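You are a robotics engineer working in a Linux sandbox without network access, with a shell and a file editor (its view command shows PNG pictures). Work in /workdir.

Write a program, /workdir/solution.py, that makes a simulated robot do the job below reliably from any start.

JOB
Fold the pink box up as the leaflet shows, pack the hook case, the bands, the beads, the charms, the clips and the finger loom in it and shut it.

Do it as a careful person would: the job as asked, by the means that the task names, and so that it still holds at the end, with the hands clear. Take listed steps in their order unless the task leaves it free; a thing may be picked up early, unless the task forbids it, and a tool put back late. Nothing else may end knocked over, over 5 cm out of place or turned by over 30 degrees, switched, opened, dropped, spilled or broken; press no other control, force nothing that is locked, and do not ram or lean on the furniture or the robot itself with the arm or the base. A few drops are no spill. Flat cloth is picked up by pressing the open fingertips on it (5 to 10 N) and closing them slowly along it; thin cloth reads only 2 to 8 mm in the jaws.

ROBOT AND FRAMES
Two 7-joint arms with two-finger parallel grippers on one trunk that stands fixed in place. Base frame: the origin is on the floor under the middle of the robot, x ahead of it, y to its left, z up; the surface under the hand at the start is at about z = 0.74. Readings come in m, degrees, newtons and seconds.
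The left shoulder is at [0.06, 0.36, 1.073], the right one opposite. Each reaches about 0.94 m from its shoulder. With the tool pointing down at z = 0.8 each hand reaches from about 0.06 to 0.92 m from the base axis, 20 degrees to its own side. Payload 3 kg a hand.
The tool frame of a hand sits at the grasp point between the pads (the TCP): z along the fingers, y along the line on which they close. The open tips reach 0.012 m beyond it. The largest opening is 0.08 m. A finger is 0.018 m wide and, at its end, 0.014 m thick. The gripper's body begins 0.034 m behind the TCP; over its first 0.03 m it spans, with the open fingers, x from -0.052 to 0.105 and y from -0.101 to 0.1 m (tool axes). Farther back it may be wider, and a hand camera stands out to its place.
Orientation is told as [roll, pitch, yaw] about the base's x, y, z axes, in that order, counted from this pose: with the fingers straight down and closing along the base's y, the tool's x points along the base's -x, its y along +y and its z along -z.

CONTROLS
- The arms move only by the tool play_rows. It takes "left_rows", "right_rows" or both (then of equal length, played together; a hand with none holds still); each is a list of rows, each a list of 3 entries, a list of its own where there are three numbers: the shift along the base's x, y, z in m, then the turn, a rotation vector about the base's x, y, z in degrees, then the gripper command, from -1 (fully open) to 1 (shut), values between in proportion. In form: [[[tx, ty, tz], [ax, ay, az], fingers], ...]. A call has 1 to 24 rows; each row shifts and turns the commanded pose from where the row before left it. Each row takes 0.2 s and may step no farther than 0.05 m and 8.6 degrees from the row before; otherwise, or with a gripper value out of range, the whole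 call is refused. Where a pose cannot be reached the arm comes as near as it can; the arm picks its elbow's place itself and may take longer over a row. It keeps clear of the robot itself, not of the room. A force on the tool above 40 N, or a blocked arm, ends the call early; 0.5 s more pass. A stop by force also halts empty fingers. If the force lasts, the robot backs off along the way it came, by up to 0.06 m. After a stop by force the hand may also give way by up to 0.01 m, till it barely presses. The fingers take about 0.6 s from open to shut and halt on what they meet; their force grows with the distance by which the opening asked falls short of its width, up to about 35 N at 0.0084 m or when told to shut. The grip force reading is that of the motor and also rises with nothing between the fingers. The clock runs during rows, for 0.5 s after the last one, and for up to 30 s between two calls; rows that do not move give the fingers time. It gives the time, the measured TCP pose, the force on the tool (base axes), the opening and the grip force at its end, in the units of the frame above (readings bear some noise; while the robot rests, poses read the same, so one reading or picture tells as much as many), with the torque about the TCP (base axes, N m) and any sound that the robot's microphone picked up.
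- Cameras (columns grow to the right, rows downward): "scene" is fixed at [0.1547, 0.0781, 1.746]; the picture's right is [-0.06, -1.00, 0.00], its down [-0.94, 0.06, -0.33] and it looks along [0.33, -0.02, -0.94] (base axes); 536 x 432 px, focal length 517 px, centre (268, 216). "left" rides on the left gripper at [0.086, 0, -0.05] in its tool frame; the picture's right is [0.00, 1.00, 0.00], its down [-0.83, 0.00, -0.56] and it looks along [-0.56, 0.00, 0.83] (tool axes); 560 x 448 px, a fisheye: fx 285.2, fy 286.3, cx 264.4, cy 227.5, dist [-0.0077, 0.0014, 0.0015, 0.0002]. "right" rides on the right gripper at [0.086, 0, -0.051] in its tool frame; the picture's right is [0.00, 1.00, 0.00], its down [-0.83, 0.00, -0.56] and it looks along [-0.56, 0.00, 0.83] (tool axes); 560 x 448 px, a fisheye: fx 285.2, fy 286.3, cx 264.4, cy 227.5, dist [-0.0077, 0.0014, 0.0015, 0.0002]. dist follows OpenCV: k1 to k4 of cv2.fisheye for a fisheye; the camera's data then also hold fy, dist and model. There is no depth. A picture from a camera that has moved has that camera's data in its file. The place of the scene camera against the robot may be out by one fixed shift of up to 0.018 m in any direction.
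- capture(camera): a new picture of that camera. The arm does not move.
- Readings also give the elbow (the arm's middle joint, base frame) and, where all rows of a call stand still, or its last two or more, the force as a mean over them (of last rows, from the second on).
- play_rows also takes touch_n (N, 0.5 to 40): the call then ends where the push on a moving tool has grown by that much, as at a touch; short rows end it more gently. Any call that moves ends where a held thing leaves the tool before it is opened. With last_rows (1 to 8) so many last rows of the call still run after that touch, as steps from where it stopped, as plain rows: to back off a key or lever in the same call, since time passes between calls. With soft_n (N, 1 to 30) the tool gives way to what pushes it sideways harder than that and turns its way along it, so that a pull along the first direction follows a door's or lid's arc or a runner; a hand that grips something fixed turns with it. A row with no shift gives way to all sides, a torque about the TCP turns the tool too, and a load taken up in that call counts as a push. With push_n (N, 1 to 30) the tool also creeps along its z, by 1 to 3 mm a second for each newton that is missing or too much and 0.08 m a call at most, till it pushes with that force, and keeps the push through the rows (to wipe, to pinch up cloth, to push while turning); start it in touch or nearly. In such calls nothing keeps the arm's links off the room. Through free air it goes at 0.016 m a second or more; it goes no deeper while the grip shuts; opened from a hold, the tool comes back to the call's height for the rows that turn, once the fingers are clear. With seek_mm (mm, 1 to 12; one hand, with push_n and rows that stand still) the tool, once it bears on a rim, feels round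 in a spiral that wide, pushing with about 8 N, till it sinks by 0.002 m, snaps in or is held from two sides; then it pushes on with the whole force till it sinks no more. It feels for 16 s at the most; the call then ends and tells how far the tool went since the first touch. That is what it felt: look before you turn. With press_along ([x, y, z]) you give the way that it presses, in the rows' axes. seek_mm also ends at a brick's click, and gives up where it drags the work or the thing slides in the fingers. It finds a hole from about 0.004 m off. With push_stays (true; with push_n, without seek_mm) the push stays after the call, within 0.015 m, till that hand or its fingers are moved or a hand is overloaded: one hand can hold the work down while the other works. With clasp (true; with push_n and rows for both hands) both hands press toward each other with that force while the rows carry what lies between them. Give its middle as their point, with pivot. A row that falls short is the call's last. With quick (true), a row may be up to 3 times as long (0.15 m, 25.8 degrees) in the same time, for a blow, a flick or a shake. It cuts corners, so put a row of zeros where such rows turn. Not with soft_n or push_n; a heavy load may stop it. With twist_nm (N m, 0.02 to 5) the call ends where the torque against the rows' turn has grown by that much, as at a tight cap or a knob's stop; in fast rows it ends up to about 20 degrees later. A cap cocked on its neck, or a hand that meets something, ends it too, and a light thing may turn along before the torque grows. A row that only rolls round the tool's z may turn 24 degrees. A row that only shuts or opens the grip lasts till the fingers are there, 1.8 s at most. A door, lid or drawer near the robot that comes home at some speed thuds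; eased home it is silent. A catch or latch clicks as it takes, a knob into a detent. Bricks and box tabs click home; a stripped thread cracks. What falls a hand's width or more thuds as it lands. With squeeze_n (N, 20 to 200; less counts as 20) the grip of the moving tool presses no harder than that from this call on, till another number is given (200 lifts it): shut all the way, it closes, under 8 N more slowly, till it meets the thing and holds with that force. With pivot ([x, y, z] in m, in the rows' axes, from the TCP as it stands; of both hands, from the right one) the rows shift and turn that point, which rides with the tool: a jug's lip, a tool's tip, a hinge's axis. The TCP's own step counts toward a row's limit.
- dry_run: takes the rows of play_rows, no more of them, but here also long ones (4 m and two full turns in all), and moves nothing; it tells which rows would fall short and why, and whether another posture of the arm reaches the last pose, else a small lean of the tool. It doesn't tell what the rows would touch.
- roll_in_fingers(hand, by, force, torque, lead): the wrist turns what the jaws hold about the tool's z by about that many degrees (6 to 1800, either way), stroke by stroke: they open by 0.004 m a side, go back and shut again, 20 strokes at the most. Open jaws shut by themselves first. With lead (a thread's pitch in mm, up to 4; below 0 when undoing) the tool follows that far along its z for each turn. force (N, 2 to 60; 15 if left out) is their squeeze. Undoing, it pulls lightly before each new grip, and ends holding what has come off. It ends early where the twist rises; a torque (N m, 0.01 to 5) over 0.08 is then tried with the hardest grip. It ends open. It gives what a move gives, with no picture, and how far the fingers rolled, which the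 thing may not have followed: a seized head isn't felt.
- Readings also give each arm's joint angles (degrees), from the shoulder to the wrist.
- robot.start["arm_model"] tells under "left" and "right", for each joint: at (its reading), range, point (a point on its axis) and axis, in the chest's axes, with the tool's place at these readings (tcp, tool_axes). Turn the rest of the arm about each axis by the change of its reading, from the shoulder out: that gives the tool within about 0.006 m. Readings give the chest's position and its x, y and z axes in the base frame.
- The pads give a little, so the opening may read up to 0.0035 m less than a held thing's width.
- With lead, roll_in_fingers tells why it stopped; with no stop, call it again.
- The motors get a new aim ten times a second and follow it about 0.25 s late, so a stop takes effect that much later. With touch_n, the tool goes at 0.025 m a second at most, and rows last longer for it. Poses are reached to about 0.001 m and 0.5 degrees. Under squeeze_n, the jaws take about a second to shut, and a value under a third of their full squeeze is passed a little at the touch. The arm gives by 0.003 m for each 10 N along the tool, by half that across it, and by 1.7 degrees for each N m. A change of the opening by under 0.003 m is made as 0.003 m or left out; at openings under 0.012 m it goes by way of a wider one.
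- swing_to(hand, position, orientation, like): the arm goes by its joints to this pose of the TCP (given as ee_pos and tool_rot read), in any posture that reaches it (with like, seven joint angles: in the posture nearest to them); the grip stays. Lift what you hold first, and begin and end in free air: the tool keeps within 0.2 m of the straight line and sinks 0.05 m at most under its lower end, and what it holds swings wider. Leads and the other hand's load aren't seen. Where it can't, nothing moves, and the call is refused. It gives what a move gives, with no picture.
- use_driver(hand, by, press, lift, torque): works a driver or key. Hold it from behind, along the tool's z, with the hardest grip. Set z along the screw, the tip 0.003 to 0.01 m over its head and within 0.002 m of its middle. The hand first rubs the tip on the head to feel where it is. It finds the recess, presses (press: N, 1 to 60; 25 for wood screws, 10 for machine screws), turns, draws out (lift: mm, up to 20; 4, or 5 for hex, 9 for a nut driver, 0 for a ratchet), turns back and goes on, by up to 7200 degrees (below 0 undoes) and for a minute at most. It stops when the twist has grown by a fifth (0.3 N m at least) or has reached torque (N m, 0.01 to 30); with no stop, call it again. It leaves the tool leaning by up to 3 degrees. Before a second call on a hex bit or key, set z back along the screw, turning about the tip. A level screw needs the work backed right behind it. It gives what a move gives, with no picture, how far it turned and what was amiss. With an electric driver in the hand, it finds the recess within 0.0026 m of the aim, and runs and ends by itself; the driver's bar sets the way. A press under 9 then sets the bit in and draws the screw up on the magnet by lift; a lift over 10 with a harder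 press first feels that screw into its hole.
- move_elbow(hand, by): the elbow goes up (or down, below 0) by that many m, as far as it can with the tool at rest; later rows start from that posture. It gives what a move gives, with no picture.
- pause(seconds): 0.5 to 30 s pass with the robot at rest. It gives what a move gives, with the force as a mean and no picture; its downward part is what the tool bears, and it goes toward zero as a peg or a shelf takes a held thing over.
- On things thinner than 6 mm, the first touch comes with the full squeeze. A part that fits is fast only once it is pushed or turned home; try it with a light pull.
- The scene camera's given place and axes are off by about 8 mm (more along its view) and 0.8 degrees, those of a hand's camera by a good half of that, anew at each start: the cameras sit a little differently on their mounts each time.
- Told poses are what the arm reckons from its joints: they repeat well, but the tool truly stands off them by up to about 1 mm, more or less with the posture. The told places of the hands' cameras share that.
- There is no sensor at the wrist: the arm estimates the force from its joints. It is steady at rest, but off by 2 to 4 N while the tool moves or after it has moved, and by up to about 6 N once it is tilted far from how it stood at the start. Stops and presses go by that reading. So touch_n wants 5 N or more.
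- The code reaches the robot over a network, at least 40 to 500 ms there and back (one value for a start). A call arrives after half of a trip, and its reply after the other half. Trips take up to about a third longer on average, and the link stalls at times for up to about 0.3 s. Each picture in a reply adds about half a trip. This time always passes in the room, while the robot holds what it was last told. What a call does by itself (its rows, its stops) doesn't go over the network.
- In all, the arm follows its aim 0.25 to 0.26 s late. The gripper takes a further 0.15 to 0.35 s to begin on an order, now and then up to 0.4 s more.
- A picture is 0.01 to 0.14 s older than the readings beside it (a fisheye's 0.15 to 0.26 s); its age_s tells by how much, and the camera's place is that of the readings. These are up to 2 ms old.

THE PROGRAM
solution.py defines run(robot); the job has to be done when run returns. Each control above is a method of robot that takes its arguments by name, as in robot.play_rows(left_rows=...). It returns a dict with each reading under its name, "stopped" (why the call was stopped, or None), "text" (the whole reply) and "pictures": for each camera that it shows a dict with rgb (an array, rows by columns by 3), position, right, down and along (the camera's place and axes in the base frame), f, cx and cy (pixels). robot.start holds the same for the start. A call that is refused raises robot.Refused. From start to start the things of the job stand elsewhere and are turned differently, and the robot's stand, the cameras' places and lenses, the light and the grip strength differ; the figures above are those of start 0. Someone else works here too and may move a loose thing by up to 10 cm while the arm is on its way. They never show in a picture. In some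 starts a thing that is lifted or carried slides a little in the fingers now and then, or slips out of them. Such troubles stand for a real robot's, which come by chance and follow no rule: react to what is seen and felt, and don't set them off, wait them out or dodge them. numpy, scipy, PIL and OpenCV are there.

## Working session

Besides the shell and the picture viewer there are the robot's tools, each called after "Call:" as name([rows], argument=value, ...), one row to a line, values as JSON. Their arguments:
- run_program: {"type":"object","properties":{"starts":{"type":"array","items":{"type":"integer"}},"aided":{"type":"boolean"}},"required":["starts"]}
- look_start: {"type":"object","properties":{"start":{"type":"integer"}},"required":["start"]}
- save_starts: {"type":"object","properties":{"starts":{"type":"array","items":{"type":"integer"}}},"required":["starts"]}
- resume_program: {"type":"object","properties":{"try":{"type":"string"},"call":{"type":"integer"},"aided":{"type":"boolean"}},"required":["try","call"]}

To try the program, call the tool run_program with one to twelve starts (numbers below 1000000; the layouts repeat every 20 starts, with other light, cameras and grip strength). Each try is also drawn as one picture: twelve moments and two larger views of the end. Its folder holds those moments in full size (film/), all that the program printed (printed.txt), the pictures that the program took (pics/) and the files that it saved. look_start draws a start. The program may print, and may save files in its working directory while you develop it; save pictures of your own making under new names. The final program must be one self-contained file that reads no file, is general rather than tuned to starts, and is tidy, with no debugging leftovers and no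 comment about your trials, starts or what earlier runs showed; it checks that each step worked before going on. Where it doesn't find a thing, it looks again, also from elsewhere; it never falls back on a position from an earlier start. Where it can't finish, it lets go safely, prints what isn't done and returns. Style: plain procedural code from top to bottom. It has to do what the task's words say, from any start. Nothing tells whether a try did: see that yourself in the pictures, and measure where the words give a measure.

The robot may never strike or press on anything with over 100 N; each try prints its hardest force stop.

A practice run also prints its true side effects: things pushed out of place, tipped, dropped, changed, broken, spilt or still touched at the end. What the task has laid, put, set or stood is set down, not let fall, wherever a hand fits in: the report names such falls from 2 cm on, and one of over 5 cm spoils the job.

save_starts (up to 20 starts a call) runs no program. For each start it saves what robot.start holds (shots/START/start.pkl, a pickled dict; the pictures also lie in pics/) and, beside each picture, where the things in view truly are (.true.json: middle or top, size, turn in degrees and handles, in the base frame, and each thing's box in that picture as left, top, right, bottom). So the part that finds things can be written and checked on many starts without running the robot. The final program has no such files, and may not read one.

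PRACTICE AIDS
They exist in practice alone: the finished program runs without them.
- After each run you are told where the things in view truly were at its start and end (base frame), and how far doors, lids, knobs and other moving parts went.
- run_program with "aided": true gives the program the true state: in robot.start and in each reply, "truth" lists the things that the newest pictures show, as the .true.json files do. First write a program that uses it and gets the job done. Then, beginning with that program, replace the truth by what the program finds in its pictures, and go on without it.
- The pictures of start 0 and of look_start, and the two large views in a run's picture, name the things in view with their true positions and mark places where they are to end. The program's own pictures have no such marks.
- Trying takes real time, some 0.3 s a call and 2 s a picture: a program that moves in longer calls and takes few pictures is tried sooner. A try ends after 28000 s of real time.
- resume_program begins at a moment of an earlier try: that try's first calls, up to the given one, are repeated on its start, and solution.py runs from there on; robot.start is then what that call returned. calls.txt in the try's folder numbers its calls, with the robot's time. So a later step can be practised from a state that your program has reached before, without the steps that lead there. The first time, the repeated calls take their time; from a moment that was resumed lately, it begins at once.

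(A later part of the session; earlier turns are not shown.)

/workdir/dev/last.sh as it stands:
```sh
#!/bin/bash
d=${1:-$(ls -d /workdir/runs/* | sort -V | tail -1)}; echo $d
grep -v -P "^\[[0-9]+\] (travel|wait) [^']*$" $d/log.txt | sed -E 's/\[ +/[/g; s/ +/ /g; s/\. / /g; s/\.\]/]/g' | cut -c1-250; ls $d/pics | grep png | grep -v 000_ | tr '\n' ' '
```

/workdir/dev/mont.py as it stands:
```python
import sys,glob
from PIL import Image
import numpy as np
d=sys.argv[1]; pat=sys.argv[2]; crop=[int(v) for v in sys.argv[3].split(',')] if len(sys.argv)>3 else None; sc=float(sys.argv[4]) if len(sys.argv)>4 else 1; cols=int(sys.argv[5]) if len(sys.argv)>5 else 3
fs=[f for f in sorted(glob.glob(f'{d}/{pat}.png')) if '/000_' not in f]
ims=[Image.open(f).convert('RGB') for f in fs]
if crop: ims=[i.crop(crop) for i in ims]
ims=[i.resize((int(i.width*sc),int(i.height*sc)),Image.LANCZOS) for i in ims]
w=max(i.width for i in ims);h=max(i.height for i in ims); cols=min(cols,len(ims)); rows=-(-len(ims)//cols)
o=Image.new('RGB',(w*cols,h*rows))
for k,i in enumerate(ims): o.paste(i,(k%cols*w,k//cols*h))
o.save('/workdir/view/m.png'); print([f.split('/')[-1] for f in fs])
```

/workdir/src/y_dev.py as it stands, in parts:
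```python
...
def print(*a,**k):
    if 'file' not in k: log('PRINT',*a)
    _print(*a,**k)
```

```bash
cd /workdir; dev/last.sh runs/087_start319 | sed -n '/STEP 1/,$p' | cut -c1-200;  python3 - <<'E'
import json
for l in open('runs/087_start319/joints.txt'):
    r=json.loads(l)
    if 29<r['n']<42: print(r['n'],r['time'],r['right_tool_rot'],r['right_wrist_force'],r['right_ee_pos'],r['right_finger_gap'],r['right_gripper_force'])
E
dev/last.sh runs/087_start308 | awk -F'[][]' '$2>=150 && $2<=164' | cut -c1-200
```

```text
[14] STEP 1 t=20
[15] travel<retire l[98.8 404.2 170.1] F[0 3 -2] g60 |[39 96 1] 26 0
[16] travel<pictures f[-59.3 -119.7 114.8] F[0 2 0] g56 |[39 96 1] 26 0
[17] cap right |[39 96 1] 26 0
[17] THING clips err [0.1 0.3] 0 floor 0
[18] close_on<attempt f[-59.1 -118.7 30.3] F[0 1 0] g56 |[39 96 1] 26 0
[19] close_on<attempt f[-59.6 -119.3 4.2] F[0 2 0] g56 |[39 96 1] 26 0
[20] grip<close_on f[-59.5 -119.3 4.2] F[0 2 0] g35 |[39 96 1] 26 0
[21] cap right |[39 96 1] 26 0
INHAND clips 2 920
[22] travel<lift_to f[89 -285.4 68.2] F[0 0 -1] g35 |[39 96 1] 26 0
[23] cap right |[39 96 1] 26 0
INHAND clips 2 1068
[24] lower<attempt f[88.6 -285.3 30.6] F[0 0 0] g35 |[39 96 1] 26 0
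[25] lower<attempt f[88.7 -285.2 5 ] F[0 1 0] g35 |[39 96 1] 26 0
[26] grip<release f[88.8 -285.4 5.2] F[0 1 0] g42 |[39 96 1] 26 0
[27] release<carry f[88.5 -285 31.3] F[1 0 0] g42 |[39 96 1] 26 0
[28] travel<pictures f[-36 -235.1 115.5] F[1 1 1] g33 |[39 96 1] 26 0
[29] cap right |[39 96 1] 26 0
[29] THING finger loom err [0.2 -0.7] 0 floor 0
[30] close_on<attempt f[-37.3 -234.6 34.4] F[0 1 -1] g33 |[39 96 1] 26 0
[31] close_on<attempt f[-37 -235 8.7] F[1 0 1] g33 |[39 96 1] 26 0
[32] grip<close_on f[-36.3 -233.9 12 ] F[0 0 4] g4 ['stopped in row 1 (right hand): the force on the tool passed its limit at 40 N (the readings are from after the stop); the commanded pose is now the
PRINT Trying again: a hand ran into something.
[33] attempt<pick l[98.9 404.5 185.8] F[2 3 -1] g60 f[-36.3 -234.8 25.6] F[1 1 -1] g4 |[39 96 1] 26 0
[34] grip<pick f[-36.4 -234.9 25.8] F[1 1 0] g33 |[39 96 1] 26 0
[35] travel<pictures f[-36.3 -235.3 113.6] F[0 1 1] g33 |[39 96 1] 26 0
[36] cap right |[39 96 1] 26 0
[36] THING finger loom err [0 -0.2] -0 floor 0
[37] close_on<attempt f[-35.5 -234.9 32.2] F[1 1 0] g33 |[39 96 1] 26 0
[38] close_on<attempt f[-35.7 -235.7 7.8] F[0 0 0] g33 |[39 96 1] 26 0
[39] grip<close_on f[-35 -235 9.2] F[2 2 8] g16 |[39 96 1] 26 0
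[40] grip<pick f[-34.9 -235.7 12.4] F[1 1 0] g24 ['stopped in row 1 (right hand): the force on the tool passed its limit at 40 N (the readings are from after the stop); the commanded pose is now the m
PRINT Stopped: a hand ran into something Not done: laying the blank straight, raising the sides, folding the ears, rolling the front wall, folding the wings and the flap, packing, shutting the lid.
[41] travel<retire f[98.8 -334.3 170.1] F[1 1 0] g60 |[39 96 1] 26 0
END t=68 fasi=-0 nesi=0 fafrea=-0 nefrea=-0 fabaea=0 nebaea=0 frwa=-0 wato=-0 inwa=0 bawa=-0 li=-0 fawi=0 newi=0 fl=0
005_left.png 006_right.png 009_left.png 010_right.png 012_left.png 013_right.png 016_left.png 017_right.png 021_right.png 026_right.png 028_right.png 036_right.png 044_right.png 052_scene.png 
30 49.4 [-16.4, 7.5, -47.0] [-0.2, 0.6, -0.8] [0.3169, -0.2684, 0.7858] 0.0326 0.0
31 51.0 [-11.1, 5.1, -46.3] [1.2, 0.0, 1.0] [0.316, -0.2692, 0.7604] 0.0326 0.1
32 52.7 [-10.9, 4.8, -46.4] [0.4, 0.2, 3.5] [0.3167, -0.268, 0.7637] 0.0041 27.6
33 55.0 [-11.0, 4.9, -46.4] [0.9, 1.2, -0.7] [0.3167, -0.2689, 0.7773] 0.0038 27.7
34 56.3 [-11.0, 4.8, -46.4] [1.0, 1.4, -0.2] [0.3166, -0.269, 0.7775] 0.0329 0.0
35 58.0 [-24.1, 10.8, -48.0] [0.5, 1.0, 0.7] [0.3194, -0.2685, 0.8644] 0.0329 0.1
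37 59.8 [-16.3, 7.3, -47.0] [1.0, 1.1, 0.2] [0.3186, -0.2687, 0.7836] 0.0329 0.1
38 61.5 [-10.8, 5.1, -46.5] [0.1, 0.1, -0.5] [0.3173, -0.2699, 0.7595] 0.0329 0.0
39 63.2 [-10.5, 4.8, -46.5] [1.7, 2.2, 8.1] [0.3179, -0.2692, 0.761] 0.0161 20.2
40 64.8 [-10.3, 4.3, -46.4] [1.1, 1.1, -0.4] [0.3179, -0.2699, 0.7642] 0.0238 0.1
41 67.8 [-0.2, 0.0, 0.0] [1.0, 0.9, -0.2] [0.4495, -0.3693, 0.9221] 0.0595 0.1
[150] catch_edge<raise_edge l[-145.7 -2.6 1.9] F[1 0 4] g20 |[1 0 1] 0 0
[151] catch_edge<raise_edge l[-145.7 -2.7 1.9] F[1 0 3] g20 |[1 0 1] 0 0
[152] catch_edge<raise_edge l[-136.9 -3.3 1.9] F[-8 2 5] g20 |[2 0 1] 0 0
[153] catch_edge<raise_edge l[-136.3 -3.2 1.8] F[-11 1 6] g20 |[2 0 1] 0 0
[154] catch_edge<raise_edge l[-134.9 -2.6 5.9] F[-7 -1 -4] g20 |[3 0 1] 0 0
[155] catch_edge<raise_edge l[-134.2 -2.9 7.6] F[-9 0 -4] g20 nesi=6 |[4 0 1] 0 0
[156] catch_edge<raise_edge l[-133.1 -3.1 8.9] F[-10 -1 -4] g20 nesi=8 |[4 0 1] 0 0
[157] catch_edge<raise_edge l[-129.3 -2 9.5] F[-15 0 -4] g20 nesi=14 |[6 0 1] 0 0
[158] raise_edge<start_side l[-76 -1.2 38.2] F[-5 0 -1] g20 nesi=103 |[6 0 1] 0 0
[159] ease_off<start_side l[-129.3 0.5 33.9] F[-1 1 -3] g20 nesi=50 |[6 0 1] 0 0
[160] unload<travel f[39.7 2.1 7.3] F[1 -2 -2] g70 ['stopped in row 3 (right hand): the force on the tool passed its limit at 40 N (the readings are from after the stop); the commanded pose is now the
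[161] attempt<look l[-129.5 0.8 48.6] F[-1 0 -3] g20 f[39.7 2.1 22.2] F[1 -2 -1] g70 nesi=50 |[4 0 1] 0 0
[162] travel<pictures f[-50.1 -150.2 250.6] F[2 -5 0] g80 l[-50.4 200.4 249.2] F[0 0 -2] g80 |[4 0 1] 0 0
[163] cap right |[4 0 1] 0 0
[164] cap left |[4 0 1] 0 0
[164] SEEN [542 -34.7 -3.5] 1.00 err [-1 0.3] -0.5 fasi=50/51 nesi=51/50
```

```bash
cd /workdir; python3 dev/mont.py runs/087_start319 'pics/0[3-9]*' 0,0,560,448 1 2
```

```text
['036_right.png', '044_right.png', '052_scene.png']
```

View /workdir/view/m.png

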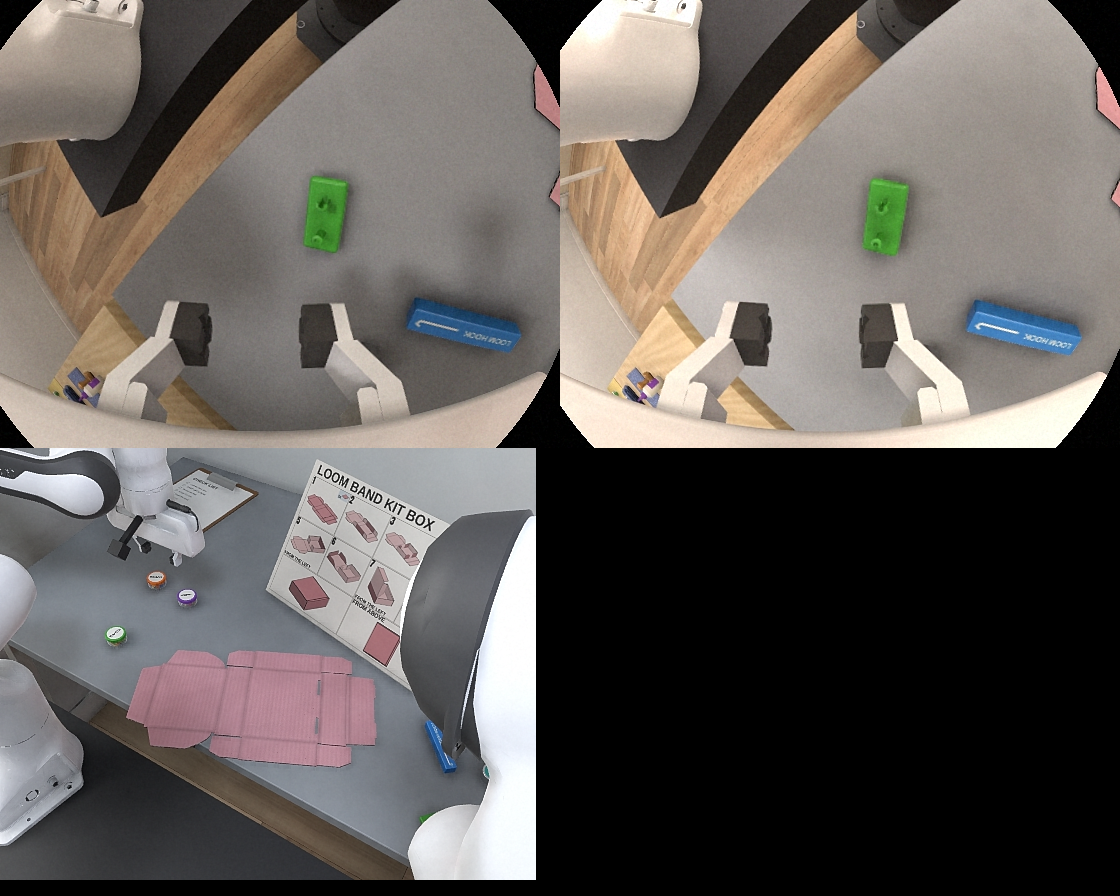

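```bash
cd /workdir; ls; wc -l src/*; cat src/a_core.py
```

```text
dev
pics
runs
shots
solution.py
src
start0
view
  232 src/a_core.py
  493 src/b_see.py
  304 src/c_fold.py
  312 src/e_pack.py
  174 src/f_shut.py
   35 src/g_main.py
   63 src/y_dev.py
 1613 total
import re

import numpy as np
import cv2
from scipy.optimize import least_squares
from scipy.spatial.transform import Rotation

TABLE = 740.0
TIP = 12.0
WRIST = 230.0
DOWN = np.diag([-1.0, 1.0, -1.0])
ELBOW_OUT = [-65, 55, 88, 140, -65, 70, 60]
S = {}


class Trouble(Exception):
    """A step could not be done."""


# ---------------------------------------------------------------- moving

def Rx(a):
    return Rotation.from_euler('x', a, degrees=True).as_matrix()


def Ry(a):
    return Rotation.from_euler('y', a, degrees=True).as_matrix()


def Rz(a):
    return Rotation.from_euler('z', a, degrees=True).as_matrix()


def sin(a):
    return np.sin(np.radians(a))


def cos(a):
    return np.cos(np.radians(a))


def set_frame(x, y, yaw, mirror):
    """Work in the box's frame: mm, x away from the robot, y toward the lid, z up from the table."""
    S['origin'] = np.array([x, y, TABLE])
    S['yaw'], S['mirror'] = yaw, mirror
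    S['flip'] = np.diag([1.0, mirror, 1.0])
    S['axes'] = Rz(yaw) @ S['flip']
    S['arm'] = {'lid': 'left', 'front': 'right'} if mirror > 0 else {'lid': 'right', 'front': 'left'}


def to_world(p):
    return S['origin'] + np.asarray(p, float) @ S['axes'].T


def to_box(p):
    return (np.asarray(p, float) - S['origin']) @ S['axes']


def measured(arm):
    """The fingertips' middle and the tool's axes, in the base frame."""
    axes = Rotation.from_euler('xyz', S['last'][arm + '_tool_rot'], degrees=True).as_matrix() @ DOWN
    return np.array(S['last'][arm + '_ee_pos']) * 1000 + TIP * axes[:, 2], axes


def where(hand):
    """A hand's pose in the box's frame: fingertips, turn from straight down, opening asked."""
    arm = S['arm'][hand]
    tip, axes = measured(arm)
    return to_box(tip), S['axes'].T @ axes @ S['flip'] @ DOWN, S['aim'][arm][2]


def force(hand):
    return np.array(S['last'][S['arm'][hand] + '_wrist_force']) @ S['axes']


def opening(hand):
    return S['last'][S['arm'][hand] + '_finger_gap'] * 1000


def resync(arm):
    tip, axes = measured(arm)
    S['aim'][arm] = (tip - TIP * axes[:, 2], axes, S['aim'][arm][2])


def begin(robot):
    S['robot'], S['last'] = robot, robot.start
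    S.update(mount={'left': np.zeros(6), 'right': np.zeros(6)}, angles={}, things={}, packed=[], holding=None, heard='')
    S['aim'] = {arm: (None, None, robot.start[arm + '_finger_gap'] * 1000) for arm in ('left', 'right')}
    for arm in S['aim']:
        resync(arm)


def move(step=40.0, turn=8.0, options=None, **paths):
    """Take each named hand through its poses (tip, turn, opening). Returns why it stopped, or None."""
    arms = {hand: S['arm'][hand] for hand in paths}
    rows, leg_of_row = {arm: [] for arm in arms.values()}, []
    for leg, poses in enumerate(zip(*paths.values())):
        legs, count = {}, 1
        for arm, (tip, tilt, gap) in zip(arms.values(), poses):
            axes = S['axes'] @ tilt @ DOWN @ S['flip']
            tcp = to_world(tip) - TIP * axes[:, 2]
            shift = tcp - S['aim'][arm][0]
            spin = Rotation.from_matrix(axes @ S['aim'][arm][1].T).as_rotvec(degrees=True)
            count = max(count, int(np.ceil(max(np.linalg.norm(shift) / step, np.linalg.norm(spin) / turn))))
            legs[arm] = shift, spin, float(np.clip(1 - gap / 40, -1, 1))
            S['aim'][arm] = tcp, axes, gap
        for arm, (shift, spin, fingers) in legs.items():
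            rows[arm] += [[(shift / count / 1000).tolist(), (spin / count).tolist(), fingers]] * count
        leg_of_row += [leg] * count
    for first in range(0, len(leg_of_row), 24):
        S['last'] = S['robot'].play_rows(**{arm + '_rows': r[first:first + 24] for arm, r in rows.items()},
                                         **(options or {}))
        S['heard'] += S['last'].get('heard') or ''
        trace(paths)  #DEV
        stop = S['last']['stopped'] or ('out of reach' if 'out of reach' in S['last']['text'] else None)
        if stop:
            for arm in S['aim'] if 'force' in stop else rows:
                resync(arm)
            if 'left the tool' in stop and S['holding']:
                S['holding'] = None
            elif 'left the tool' in stop:
                row = re.search(r'stopped in row (\d+)', S['last']['text'])
                done = leg_of_row[min(first + (int(row[1]) - 1 if row else 0), len(leg_of_row) - 1)]
                return move(step, turn, options, **{hand: path[done:] for hand, path in paths.items()})
            if 'passed its limit' in stop:
                raise Trouble('a hand ran into something')
            return stop
    return None


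def wait(seconds):
    S['last'] = S['robot'].pause(seconds=seconds)
    trace([])  #DEV


def shifted(pose, by):
    return np.add(pose[0], by), pose[1], pose[2]


def raised(pose, z):
    return np.array([pose[0][0], pose[0][1], z]), pose[1], pose[2]


def aimed(hand):
    """The pose last asked of a hand, in the box's frame."""
    tcp, axes, gap = S['aim'][S['arm'][hand]]
    return to_box(tcp + TIP * axes[:, 2]), S['axes'].T @ axes @ S['flip'] @ DOWN, gap


def rest_pose(hand, z=170):
    side = 1 if S['arm'][hand] == 'left' else -1
    return to_box([450, side * 370, TABLE + z]), Rz(-S['mirror'] * S['yaw']), 60


def other(hand):
    return 'front' if hand == 'lid' else 'lid'


def grip(hand, gap, options=None):
    """Open or shut the jaws where they are, and wait for them."""
    return move(options=options, **{hand: [(*aimed(hand)[:2], gap)]})


def from_shoulder(hand, point):
    return (point - to_box([60, 360 if S['arm'][hand] == 'left' else -360, 0])) * [1, 1, 0]


def within_reach(hand, pose):
    """The pose, leaned about the fingertips if its wrist would be too near to the shoulder or too far from it."""
    tip, tilt, gap = pose
    away = from_shoulder(hand, tip + WRIST * tilt[:, 2])
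    distance = np.linalg.norm(away)
    more = np.clip(distance, np.interp(tip[2], [5, 70], [315, 375]), 770) - distance
    return tip, Rotation.from_rotvec(np.cross([0, 0, 1], away / distance) * more / WRIST).as_matrix() @ tilt, gap


def unload(*hands):
    """Take the weight off those of the hands that press down; slowly, since a sudden start jolts them."""
    eased = {hand: [raised(aimed(hand), where(hand)[0][2] + 2)] for hand in hands if where(hand)[0][2] > aimed(hand)[0][2] + 2.5}
    if eased:
        move(step=3.5, **eased)


def travel(z=85, **goals):
    """Up, across and gently down again, so as to pass over the box and the things."""
    unload(*goals)
    paths = {}
    for hand, goal in goals.items():
        now, top = aimed(hand), max(z, goal[0][2])
        path = [raised(now, max(z, now[0][2]))] + [raised(goal, min(top, goal[0][2] + h)) for h in (top, 40, 20)]
        paths[hand] = [within_reach(hand, pose) for pose in path]
    stop = move(turn=8.4, **paths)
    for hand in goals:
        if np.linalg.norm(where(hand)[0] - aimed(hand)[0]) > 3.5:
            resync(S['arm'][hand])
    if not stop and any(goal[0][2] < z for goal in goals.values()):
        stop = move(step=7, **{hand: [goal] for hand, goal in goals.items()})
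    return stop


def swing_elbow_out(arm, position):
    try:
        S['last'] = S['robot'].swing_to(hand=arm, position=position, orientation=[0, 0, 0], like=ELBOW_OUT)
    except S['robot'].Refused:
        print(f'The {arm} arm keeps its posture.')
    trace([])  #DEV
    resync(arm)


def keep_elbows_out():
    """Keep to the posture in which the forearms come in from the sides and so never cross."""
    for hand, arm in S['arm'].items():
        if S['last'][arm + '_joint angles'][1] < 45:
            travel(**{hand: rest_pose(hand, 300), other(hand): rest_pose(other(hand))})
            log('SWING', arm)  #DEV
            swing_elbow_out(arm, S['last'][arm + '_ee_pos'])


def retire(*hands):
    goals = {hand: rest_pose(hand) for hand in hands if np.linalg.norm(aimed(hand)[0] - rest_pose(hand)[0]) > 20}
    if goals:
        travel(**goals)


def hold_down(hand, x, y, tilt, newtons=26, gap=70):
    """Pin the card to the table with both fingertips, until the hand is moved again."""
    pose = np.array([x, y, 3 + np.abs(tilt[2, :2]) @ [9, gap / 2 + 14]]), tilt, gap
    travel(**{hand: shifted(pose, [0, 0, 7])})
    free, depth = force(hand)[2], min(newtons / 3, 6)
    move(step=2, **{hand: [shifted(pose, [0, 0, -depth])]})
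    depth += np.clip((newtons - force(hand)[2] + free) / 2.6, -1, 8)
    move(step=3, **{hand: [shifted(pose, [0, 0, -depth])]})
```

```bash
cd /workdir; cat src/e_pack.py
```

```text
# ---------------------------------------------------------------- moving the things and the blank

# name: its spot in the tray, the hand's turn there, how far from its middle it is held
PACKING = {'charms': ((46.5, -5), 0, 0), 'bands': ((-46.5, -5), 0, 0), 'beads': ((0, -5), 0, 0),
           'finger loom': ((39, 20), 0, -13), 'clips': ((-40, 17), 35, 0), 'hook case': ((8, 48), 0, -12)}
JAR_ROW = -31.0
HOLD = 4.5


def thing_pose(name):
    """A thing's middle and turn in the box's frame."""
    x, y, yaw, floor = S['things'][name]
    return to_box([x, y, TABLE + floor]), S['mirror'] * (yaw - S['yaw'])


def footprint(name):
    thing, (middle, turn) = THINGS[name], thing_pose(name)
    if thing['length'] == thing['grip']:
        return middle + disc(thing['grip'] / 2, 0)[::3]
    return middle + np.array([[x, y * thing['grip'] / 2, 0] for y in (-1, 1)
                              for x in np.linspace(-0.5, 0.5, 5) * thing['length']]) @ Rz(turn).T


def room(points, obstacles):
    """The least distance from any of the points to the convex hull of any obstacle; below 0 inside one."""
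    hulls = [cv2.convexHull(np.float32(obstacle)[:, :2].copy()) for obstacle in obstacles]
    return min([-cv2.pointPolygonTest(hull, (float(p[0]), float(p[1])), True) for hull in hulls for p in points] + [999])


def leaflet_ground(back):
    """The ground that the leaflet covers, from that far behind its foot."""
    along = (S['leaflet'][1] - S['leaflet'][0]) / 420
    return to_box([[*(end + depth * along[::-1] * [1, -1]), TABLE] for end in S['leaflet'] for depth in (back, 200)])


def neighbours(name):
    """The ground taken by the other things and by the panels that stand."""
    placed = placings(S['pose'], S['angles'])
    standing = [to_box((RIMS[each][0][:, None] + [[0, 0, -1.5], [0, 0, 1.5]]).reshape(-1, 3) @ turn.T + shift)
                for each, (turn, shift) in placed.items() if turn[2, 2] < cos(30)]
    return [footprint(each) for each in S['things'] if each != name] + standing


def nearest_hand(name):
    return 'lid' if (S['things'][name][1] > 0) == (S['mirror'] > 0) else 'front'


def needs_lean(name):
    """Whether a thing lies where no hand can take it from straight above."""
    return within_reach(nearest_hand(name), (thing_pose(name)[0], np.eye(3), 0))[1][2, 2] < cos(3)


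def plan_grip(hand, name, offset):
    """The upright pose in which to take a thing, turned so that fingers and hand have the most room, and the fingers' room."""
    thing, (middle, turn) = THINGS[name], thing_pose(name)
    out = 1 if hand == 'front' else -1
    if thing['length'] > thing['grip']:
        turns = [out * ((out * turn + 60) % 180 - 60)]
    elif needs_lean(name):
        turns = np.degrees(np.arctan2(*from_shoulder(hand, middle)[1::-1])) + np.array([-10, 0, 10])
    else:
        turns = out * np.arange(-45, 106, 15)
    body = np.array([[x, y, 0] for x in (-35, 52) for y in (-101, -50, 0, 50, 101)] + [[-105, -20, 0], [-105, 20, 0]])
    others, plans = neighbours(name), []
    for turn in turns:
        for spare in (20, 12, 7):
            gap, tip = thing['grip'] + spare, middle + Rz(turn) @ [offset, 0, 0]
            tilt = within_reach(hand, (tip, Rz(turn), gap))[1]
            height = max(HOLD, 2.5 + np.abs(tilt[2, :2]) @ [9, gap / 2 + 14])
            fingers = np.array([[x, side * (gap / 2 + y), 0] for x in (-9, 0, 9) for y in (0, 4, 8, 12, 15) for side in (-1, 1)])
            free = room(tip + fingers @ Rz(turn).T, others)
            to_leaflet = room(tip + body @ Rz(turn).T, [leaflet_ground(22)])
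            worth = min(free, 6) + min(to_leaflet, 15) + spare / 10 - 1.5 * height - abs(turn) / 100
            plans.append((worth, (tip + [0, 0, height], Rz(turn), gap), free))
    return max(plans, key=lambda plan: plan[0])[1:]


def draw_clear(hand, name):
    """Draw a thing out of a tight place, with the shut fingers on its top; a narrow one lengthwise, lest it tip."""
    thing, others, (middle, turn) = THINGS[name], neighbours(name), thing_pose(name)
    ways = [Rz(turn) @ way for way in disc(20, 0) if abs(way[1]) < 13 or thing['length'] == thing['grip']]
    ways = [way for way in ways if on_table(to_world(middle + way), 50) or way[0] > 5]
    way = max(ways, key=lambda way: sum(room(footprint(name) + part * way, others) for part in (0.3, 0.6, 1)))
    top = within_reach(hand, (middle + [0, 0, thing['shape'][:, 2].max() + 8], np.eye(3), 0))
    travel(**{hand: top})
    move(step=2, options=dict(touch_n=6), **{hand: [shifted(top, [0, 0, -14])]})
    pressing = shifted(aimed(hand), [0, 0, -3])
    move(step=3, **{hand: [pressing, shifted(pressing, way)]})


def off_centre(hand, name, upright, seat):
    """How far the fingertips are from their seat on the held thing, along their width; 0 where it shows too poorly."""
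    view = photograph(S['arm'][hand])
    worth = np.full(view['pink'].shape, -1, np.int32)
    cv2.drawContours(worth, colour_outlines(view, name, 0.3), -1, 1, cv2.FILLED)
    shifts, scores = np.arange(-30, 31, 2), []
    for shift in shifts:
        body = where(hand)[0] + (THINGS[name]['shape'] - seat + [shift, 0, 0]) @ upright.T
        cover = np.zeros(worth.shape, np.uint8)
        cv2.fillConvexPoly(cover, cv2.convexHull(np.int32(project(view, to_world(body)))), 1)
        scores.append(np.sum(worth * cover))
    log('INHAND', name, shifts[np.argmax(scores)], max(scores))  #DEV
    return shifts[np.argmax(scores)] if max(scores) > 500 else 0


def close_on(hand, pose):
    """Go down round a thing and shut the jaws, unless the fingers land on something."""
    move(**{hand: [within_reach(hand, shifted(pose, [0, 0, z])) for z in (45, 25)]})
    move(step=5, turn=3, options=dict(touch_n=10), **{hand: [within_reach(hand, pose)]})
    if where(hand)[0][2] < pose[0][2] + 2.5:
        grip(hand, 0, dict(squeeze_n=25))


def pick(name, offset):
    """Look at a thing from close by and grip it.

    Returns the hand, its axes if it were upright, the fingertips' seat on the thing and how far from it they seem."""
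    misses = 0
    for _ in tries(f'the {name} cannot be picked up', 12):
        hand, expected = nearest_hand(name), S['things'][name]
        retire(other(hand))
        views = pictures(**{hand: raised(plan_grip(hand, name, offset)[0], 115)})
        if find_thing(views, name) is None:
            search_for(name)
            continue
        note_things(views)
        seen_thing(name, expected)  #DEV
        if np.linalg.norm(S['things'][name][:2] - expected[:2]) > 30:
            continue
        pose, free = plan_grip(hand, name, offset)
        if free < -1 or misses % 4 == 3:
            attempt(draw_clear, hand, name)
            misses += 1
            continue
        attempt(close_on, hand, pose)
        if abs(opening(hand) - THINGS[name]['grip'] + 1) < 3:
            seat = (pose[0] - thing_pose(name)[0]) @ pose[1]
            off = off_centre(hand, name, pose[1], seat)
            if abs(off) < 7 + 2 * misses:
                S['holding'] = hand
                return hand, pose[1], seat, off
        grip(hand, pose[2])
        misses += 1


def still_held(name):
    if S['holding'] and opening(S['holding']) < THINGS[name]['grip'] - 8:
        S['holding'] = None
    return S['holding'] is not None


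def lift_to(hand, pose):
    travel(z=68, **{hand: raised(pose, 68)})


def lower(hand, pose):
    """Bring the held thing straight down to that pose, or until it meets something."""
    if not move(step=20, **{hand: [shifted(pose, [0, 0, 26])]}):
        move(step=5, options=dict(touch_n=10), **{hand: [pose]})


def release(hand):
    grip(hand, opening(hand) + 7)
    move(step=15, **{hand: [shifted(aimed(hand), [0, 0, 26])]})
    S['holding'] = None


def carry(name, spot, turn, offset, floor):
    """Take a thing to a spot and set it down; put it back if it has slid or does not get down there.

    Returns the hand if the thing lies on the spot."""
    hand, upright, seat, off = pick(name, offset)
    home = aimed(hand)
    goal = np.array([*spot, floor + 0.3]) + Rz(turn) @ seat, Rz(turn) @ upright.T @ home[1], 0
    attempt(lift_to, hand, goal)
    if still_held(name) and abs(off_centre(hand, name, Rz(turn), seat) - off) < 9:
        attempt(lower, hand, goal)
    if still_held(name) and np.linalg.norm(where(hand)[0] - goal[0]) < 6:
        release(hand)
        S['things'][name] = np.array([*to_world([*spot, 0])[:2], S['yaw'] + S['mirror'] * turn, floor])
        return hand
    for action in (lift_to, lower):
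        if still_held(name):
            action(hand, home)
    if still_held(name):
        release(hand)
    else:
        print(f'The {name} slipped out of the fingers.')
        S['things'][name][:2] = measured(S['arm'][hand])[0][:2]
    return None


def blank_ground(pose, margin):
    """The ground that the blank covers at that pose, with a margin."""
    front = [(83, -74)] if 'inner wall' in S['angles'] else [(77, -174), (129, -129), (129, 122)]
    corners = np.array([[x, y, 0] for x, y in symmetric(front + [(116, 166), (116, 229), (61, 290)])])
    corners = (corners[:, None] + disc(margin, 0)[::4]).reshape(-1, 3)
    return to_box(corners @ (Rz(pose[2]) @ S['flip']).T + [*pose[:2], TABLE])


def park(name, keep_free):
    """Move a thing to the nearest bare spot off the ground that is to be kept free."""
    start, radius, spots = thing_pose(name)[0], THINGS[name]['length'] / 2, []
    others = neighbours(name)
    for x in range(260, 760, 20):
        for y in range(-520, 621, 20):
            spot = to_box([x, y, TABLE])
            if (on_table((x, y), radius + 25) and 380 < np.hypot(x - 60, abs(y) - 360) < 680 and y * S['things'][name][1] > 0
                    and room([spot], keep_free) > radius + 12 and room([spot], others) > radius + 30
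                    and room([spot], [leaflet_ground(0)]) > 115):
                busy = S['clutter'][int((x - PLAN[0, 0, 0]) / GRID), int((y - PLAN[0, 0, 1]) / GRID)]
                spots.append((np.linalg.norm(spot - start) + 2000 * busy, tuple(spot[:2])))
    if not spots:
        raise Trouble(f'there is no room to put the {name} aside')
    carry(name, min(spots)[1], 0, 0, 0)


def clear_way(goal=None):
    """Put aside whatever lies where the blank is, where it is to go, or where the fingers need room. Tells if any did."""
    for again in tries('the table round the blank cannot be cleared', 10):
        last = S['pose'] if goal is None else goal
        keep_free = [np.vstack([blank_ground(S['pose'], 20), blank_ground(last, 45)]) if goal is not None else blank_ground(last, 28)]
        in_the_way = [name for name in S['things'] if name not in S['packed'] and room(footprint(name), keep_free) < 0]
        if not in_the_way:
            if again and goal is None:
                look()
            return again > 0
        park(max(in_the_way, key=lambda name: room(footprint(name), neighbours(name))), keep_free)


def slide_blank(goal):
    """Press on both ends of the blank and take it to that pose."""
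    for hand, y, turn in (('front', -110, 45), ('lid', 170, -45)):
        hold_down(hand, 30, y, within_reach(hand, over(30, y, 50, turn))[1], 9, 0)
    paths = {hand: [] for hand in S['arm']}
    for part in np.linspace(0, 1, 5)[1:]:
        x, y, yaw = S['pose'] + part * (goal - S['pose'])
        for hand, path in paths.items():
            (tip, tilt, gap), turn = aimed(hand), Rz(S['mirror'] * (yaw - S['yaw']))
            path.append((to_box([x, y, TABLE]) + turn @ tip, turn @ tilt, gap))
    move(step=4.5, turn=1.2, **paths)
    S['pose'] = goal.copy()
    move(step=4, **{hand: [raised(aimed(hand), 12)] for hand in paths})
    set_frame(*goal, S['mirror'])


def place_blank():
    """Bring the blank square to the robot, where both hands reach all round it, and sight the cameras in on it."""
    for _ in tries('the blank cannot be slid into place', 6):
        set_frame(*S['place'], S['mirror'])
        clear_way(S['place'])
        set_frame(*S['pose'], S['mirror'])
        views = look()
        if np.all(np.abs(S['pose'] - S['place']) < [10, 15, 3.5]):
            break
        attempt(slide_blank, S['place'])
    views += pictures(front=over(-10, -70, 150, 45), lid=over(-10, 190, 150, -45))
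    views += pictures(front=over(-30, -70, 170, 0), lid=over(-30, 190, 170, 0))
    S['pose'], _, share = fit_box(views, S['pose'], S['angles'], reaches=(6, 3, 2), calibrate=True)
    seen(S['pose'], {}, share, ())  #DEV
    set_frame(*S['pose'], S['mirror'])


# ---------------------------------------------------------------- packing

def nudge(hand, name):
    """Push a jar toward the front wall with the shut fingers."""
    x, y = PACKING[name][0]
    high = np.array([x, y + 42, 34.0]), np.eye(3), 0
    grip(hand, 0)
    move(step=14, **{hand: [high]})
    move(step=7, options=dict(touch_n=10), **{hand: [raised(high, 9)]})
    move(step=6, **{hand: [(np.array([x, JAR_ROW + back, 9]), np.eye(3), 0) for back in (33.5, 38)]})
    S['things'][name][:2] = to_world([x, JAR_ROW, 0])[:2]


def well_packed(name):
    """Whether a thing lies where the wings and the flap will pass it, and leaves the others their room."""
    points, (spot, _, _) = footprint(name), PACKING[name]
    resting = spot[0], JAR_ROW if THINGS[name]['grip'] > 40 else spot[1]
    inside = np.abs(points[:, 0]).max() < 75 and points[:, 1].min() > -59 and points[:, 1].max() < 68
    return inside and (len(S['packed']) == len(PACKING) or np.linalg.norm(thing_pose(name)[0][:2] - resting) < 12)


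def check_packing():
    """Look into the tray. What does not lie well there counts as not packed."""
    views = look() + pictures(front=over(26, 0, 150, 0), lid=rest_pose('lid'))[:1]
    note_things(views)
    for name in S['packed']:
        if find_thing(views, name) is None:
            attempt(search_for, name)
        log('PACKED', name, find_thing(views, name) is not None, thing_pose(name)[0], round(thing_pose(name)[1]), well_packed(name))  #DEV
    S['packed'] = [name for name in S['packed'] if well_packed(name)]


def pack():
    for _ in tries('the things are not all in the box', 20):
        name = next(name for name in PACKING if name not in S['packed'])
        if needs_lean(name) and S['things'][name][3] == 0:
            park(name, [blank_ground(S['pose'], 28)])
            continue
        hand = carry(name, *PACKING[name], 3)
        if hand:
            S['packed'].append(name)
            if THINGS[name]['grip'] > 40:
                attempt(nudge, hand, name)
        if not hand or len(S['packed']) == len(PACKING):
            check_packing()
        if len(S['packed']) == len(PACKING):
            return
```

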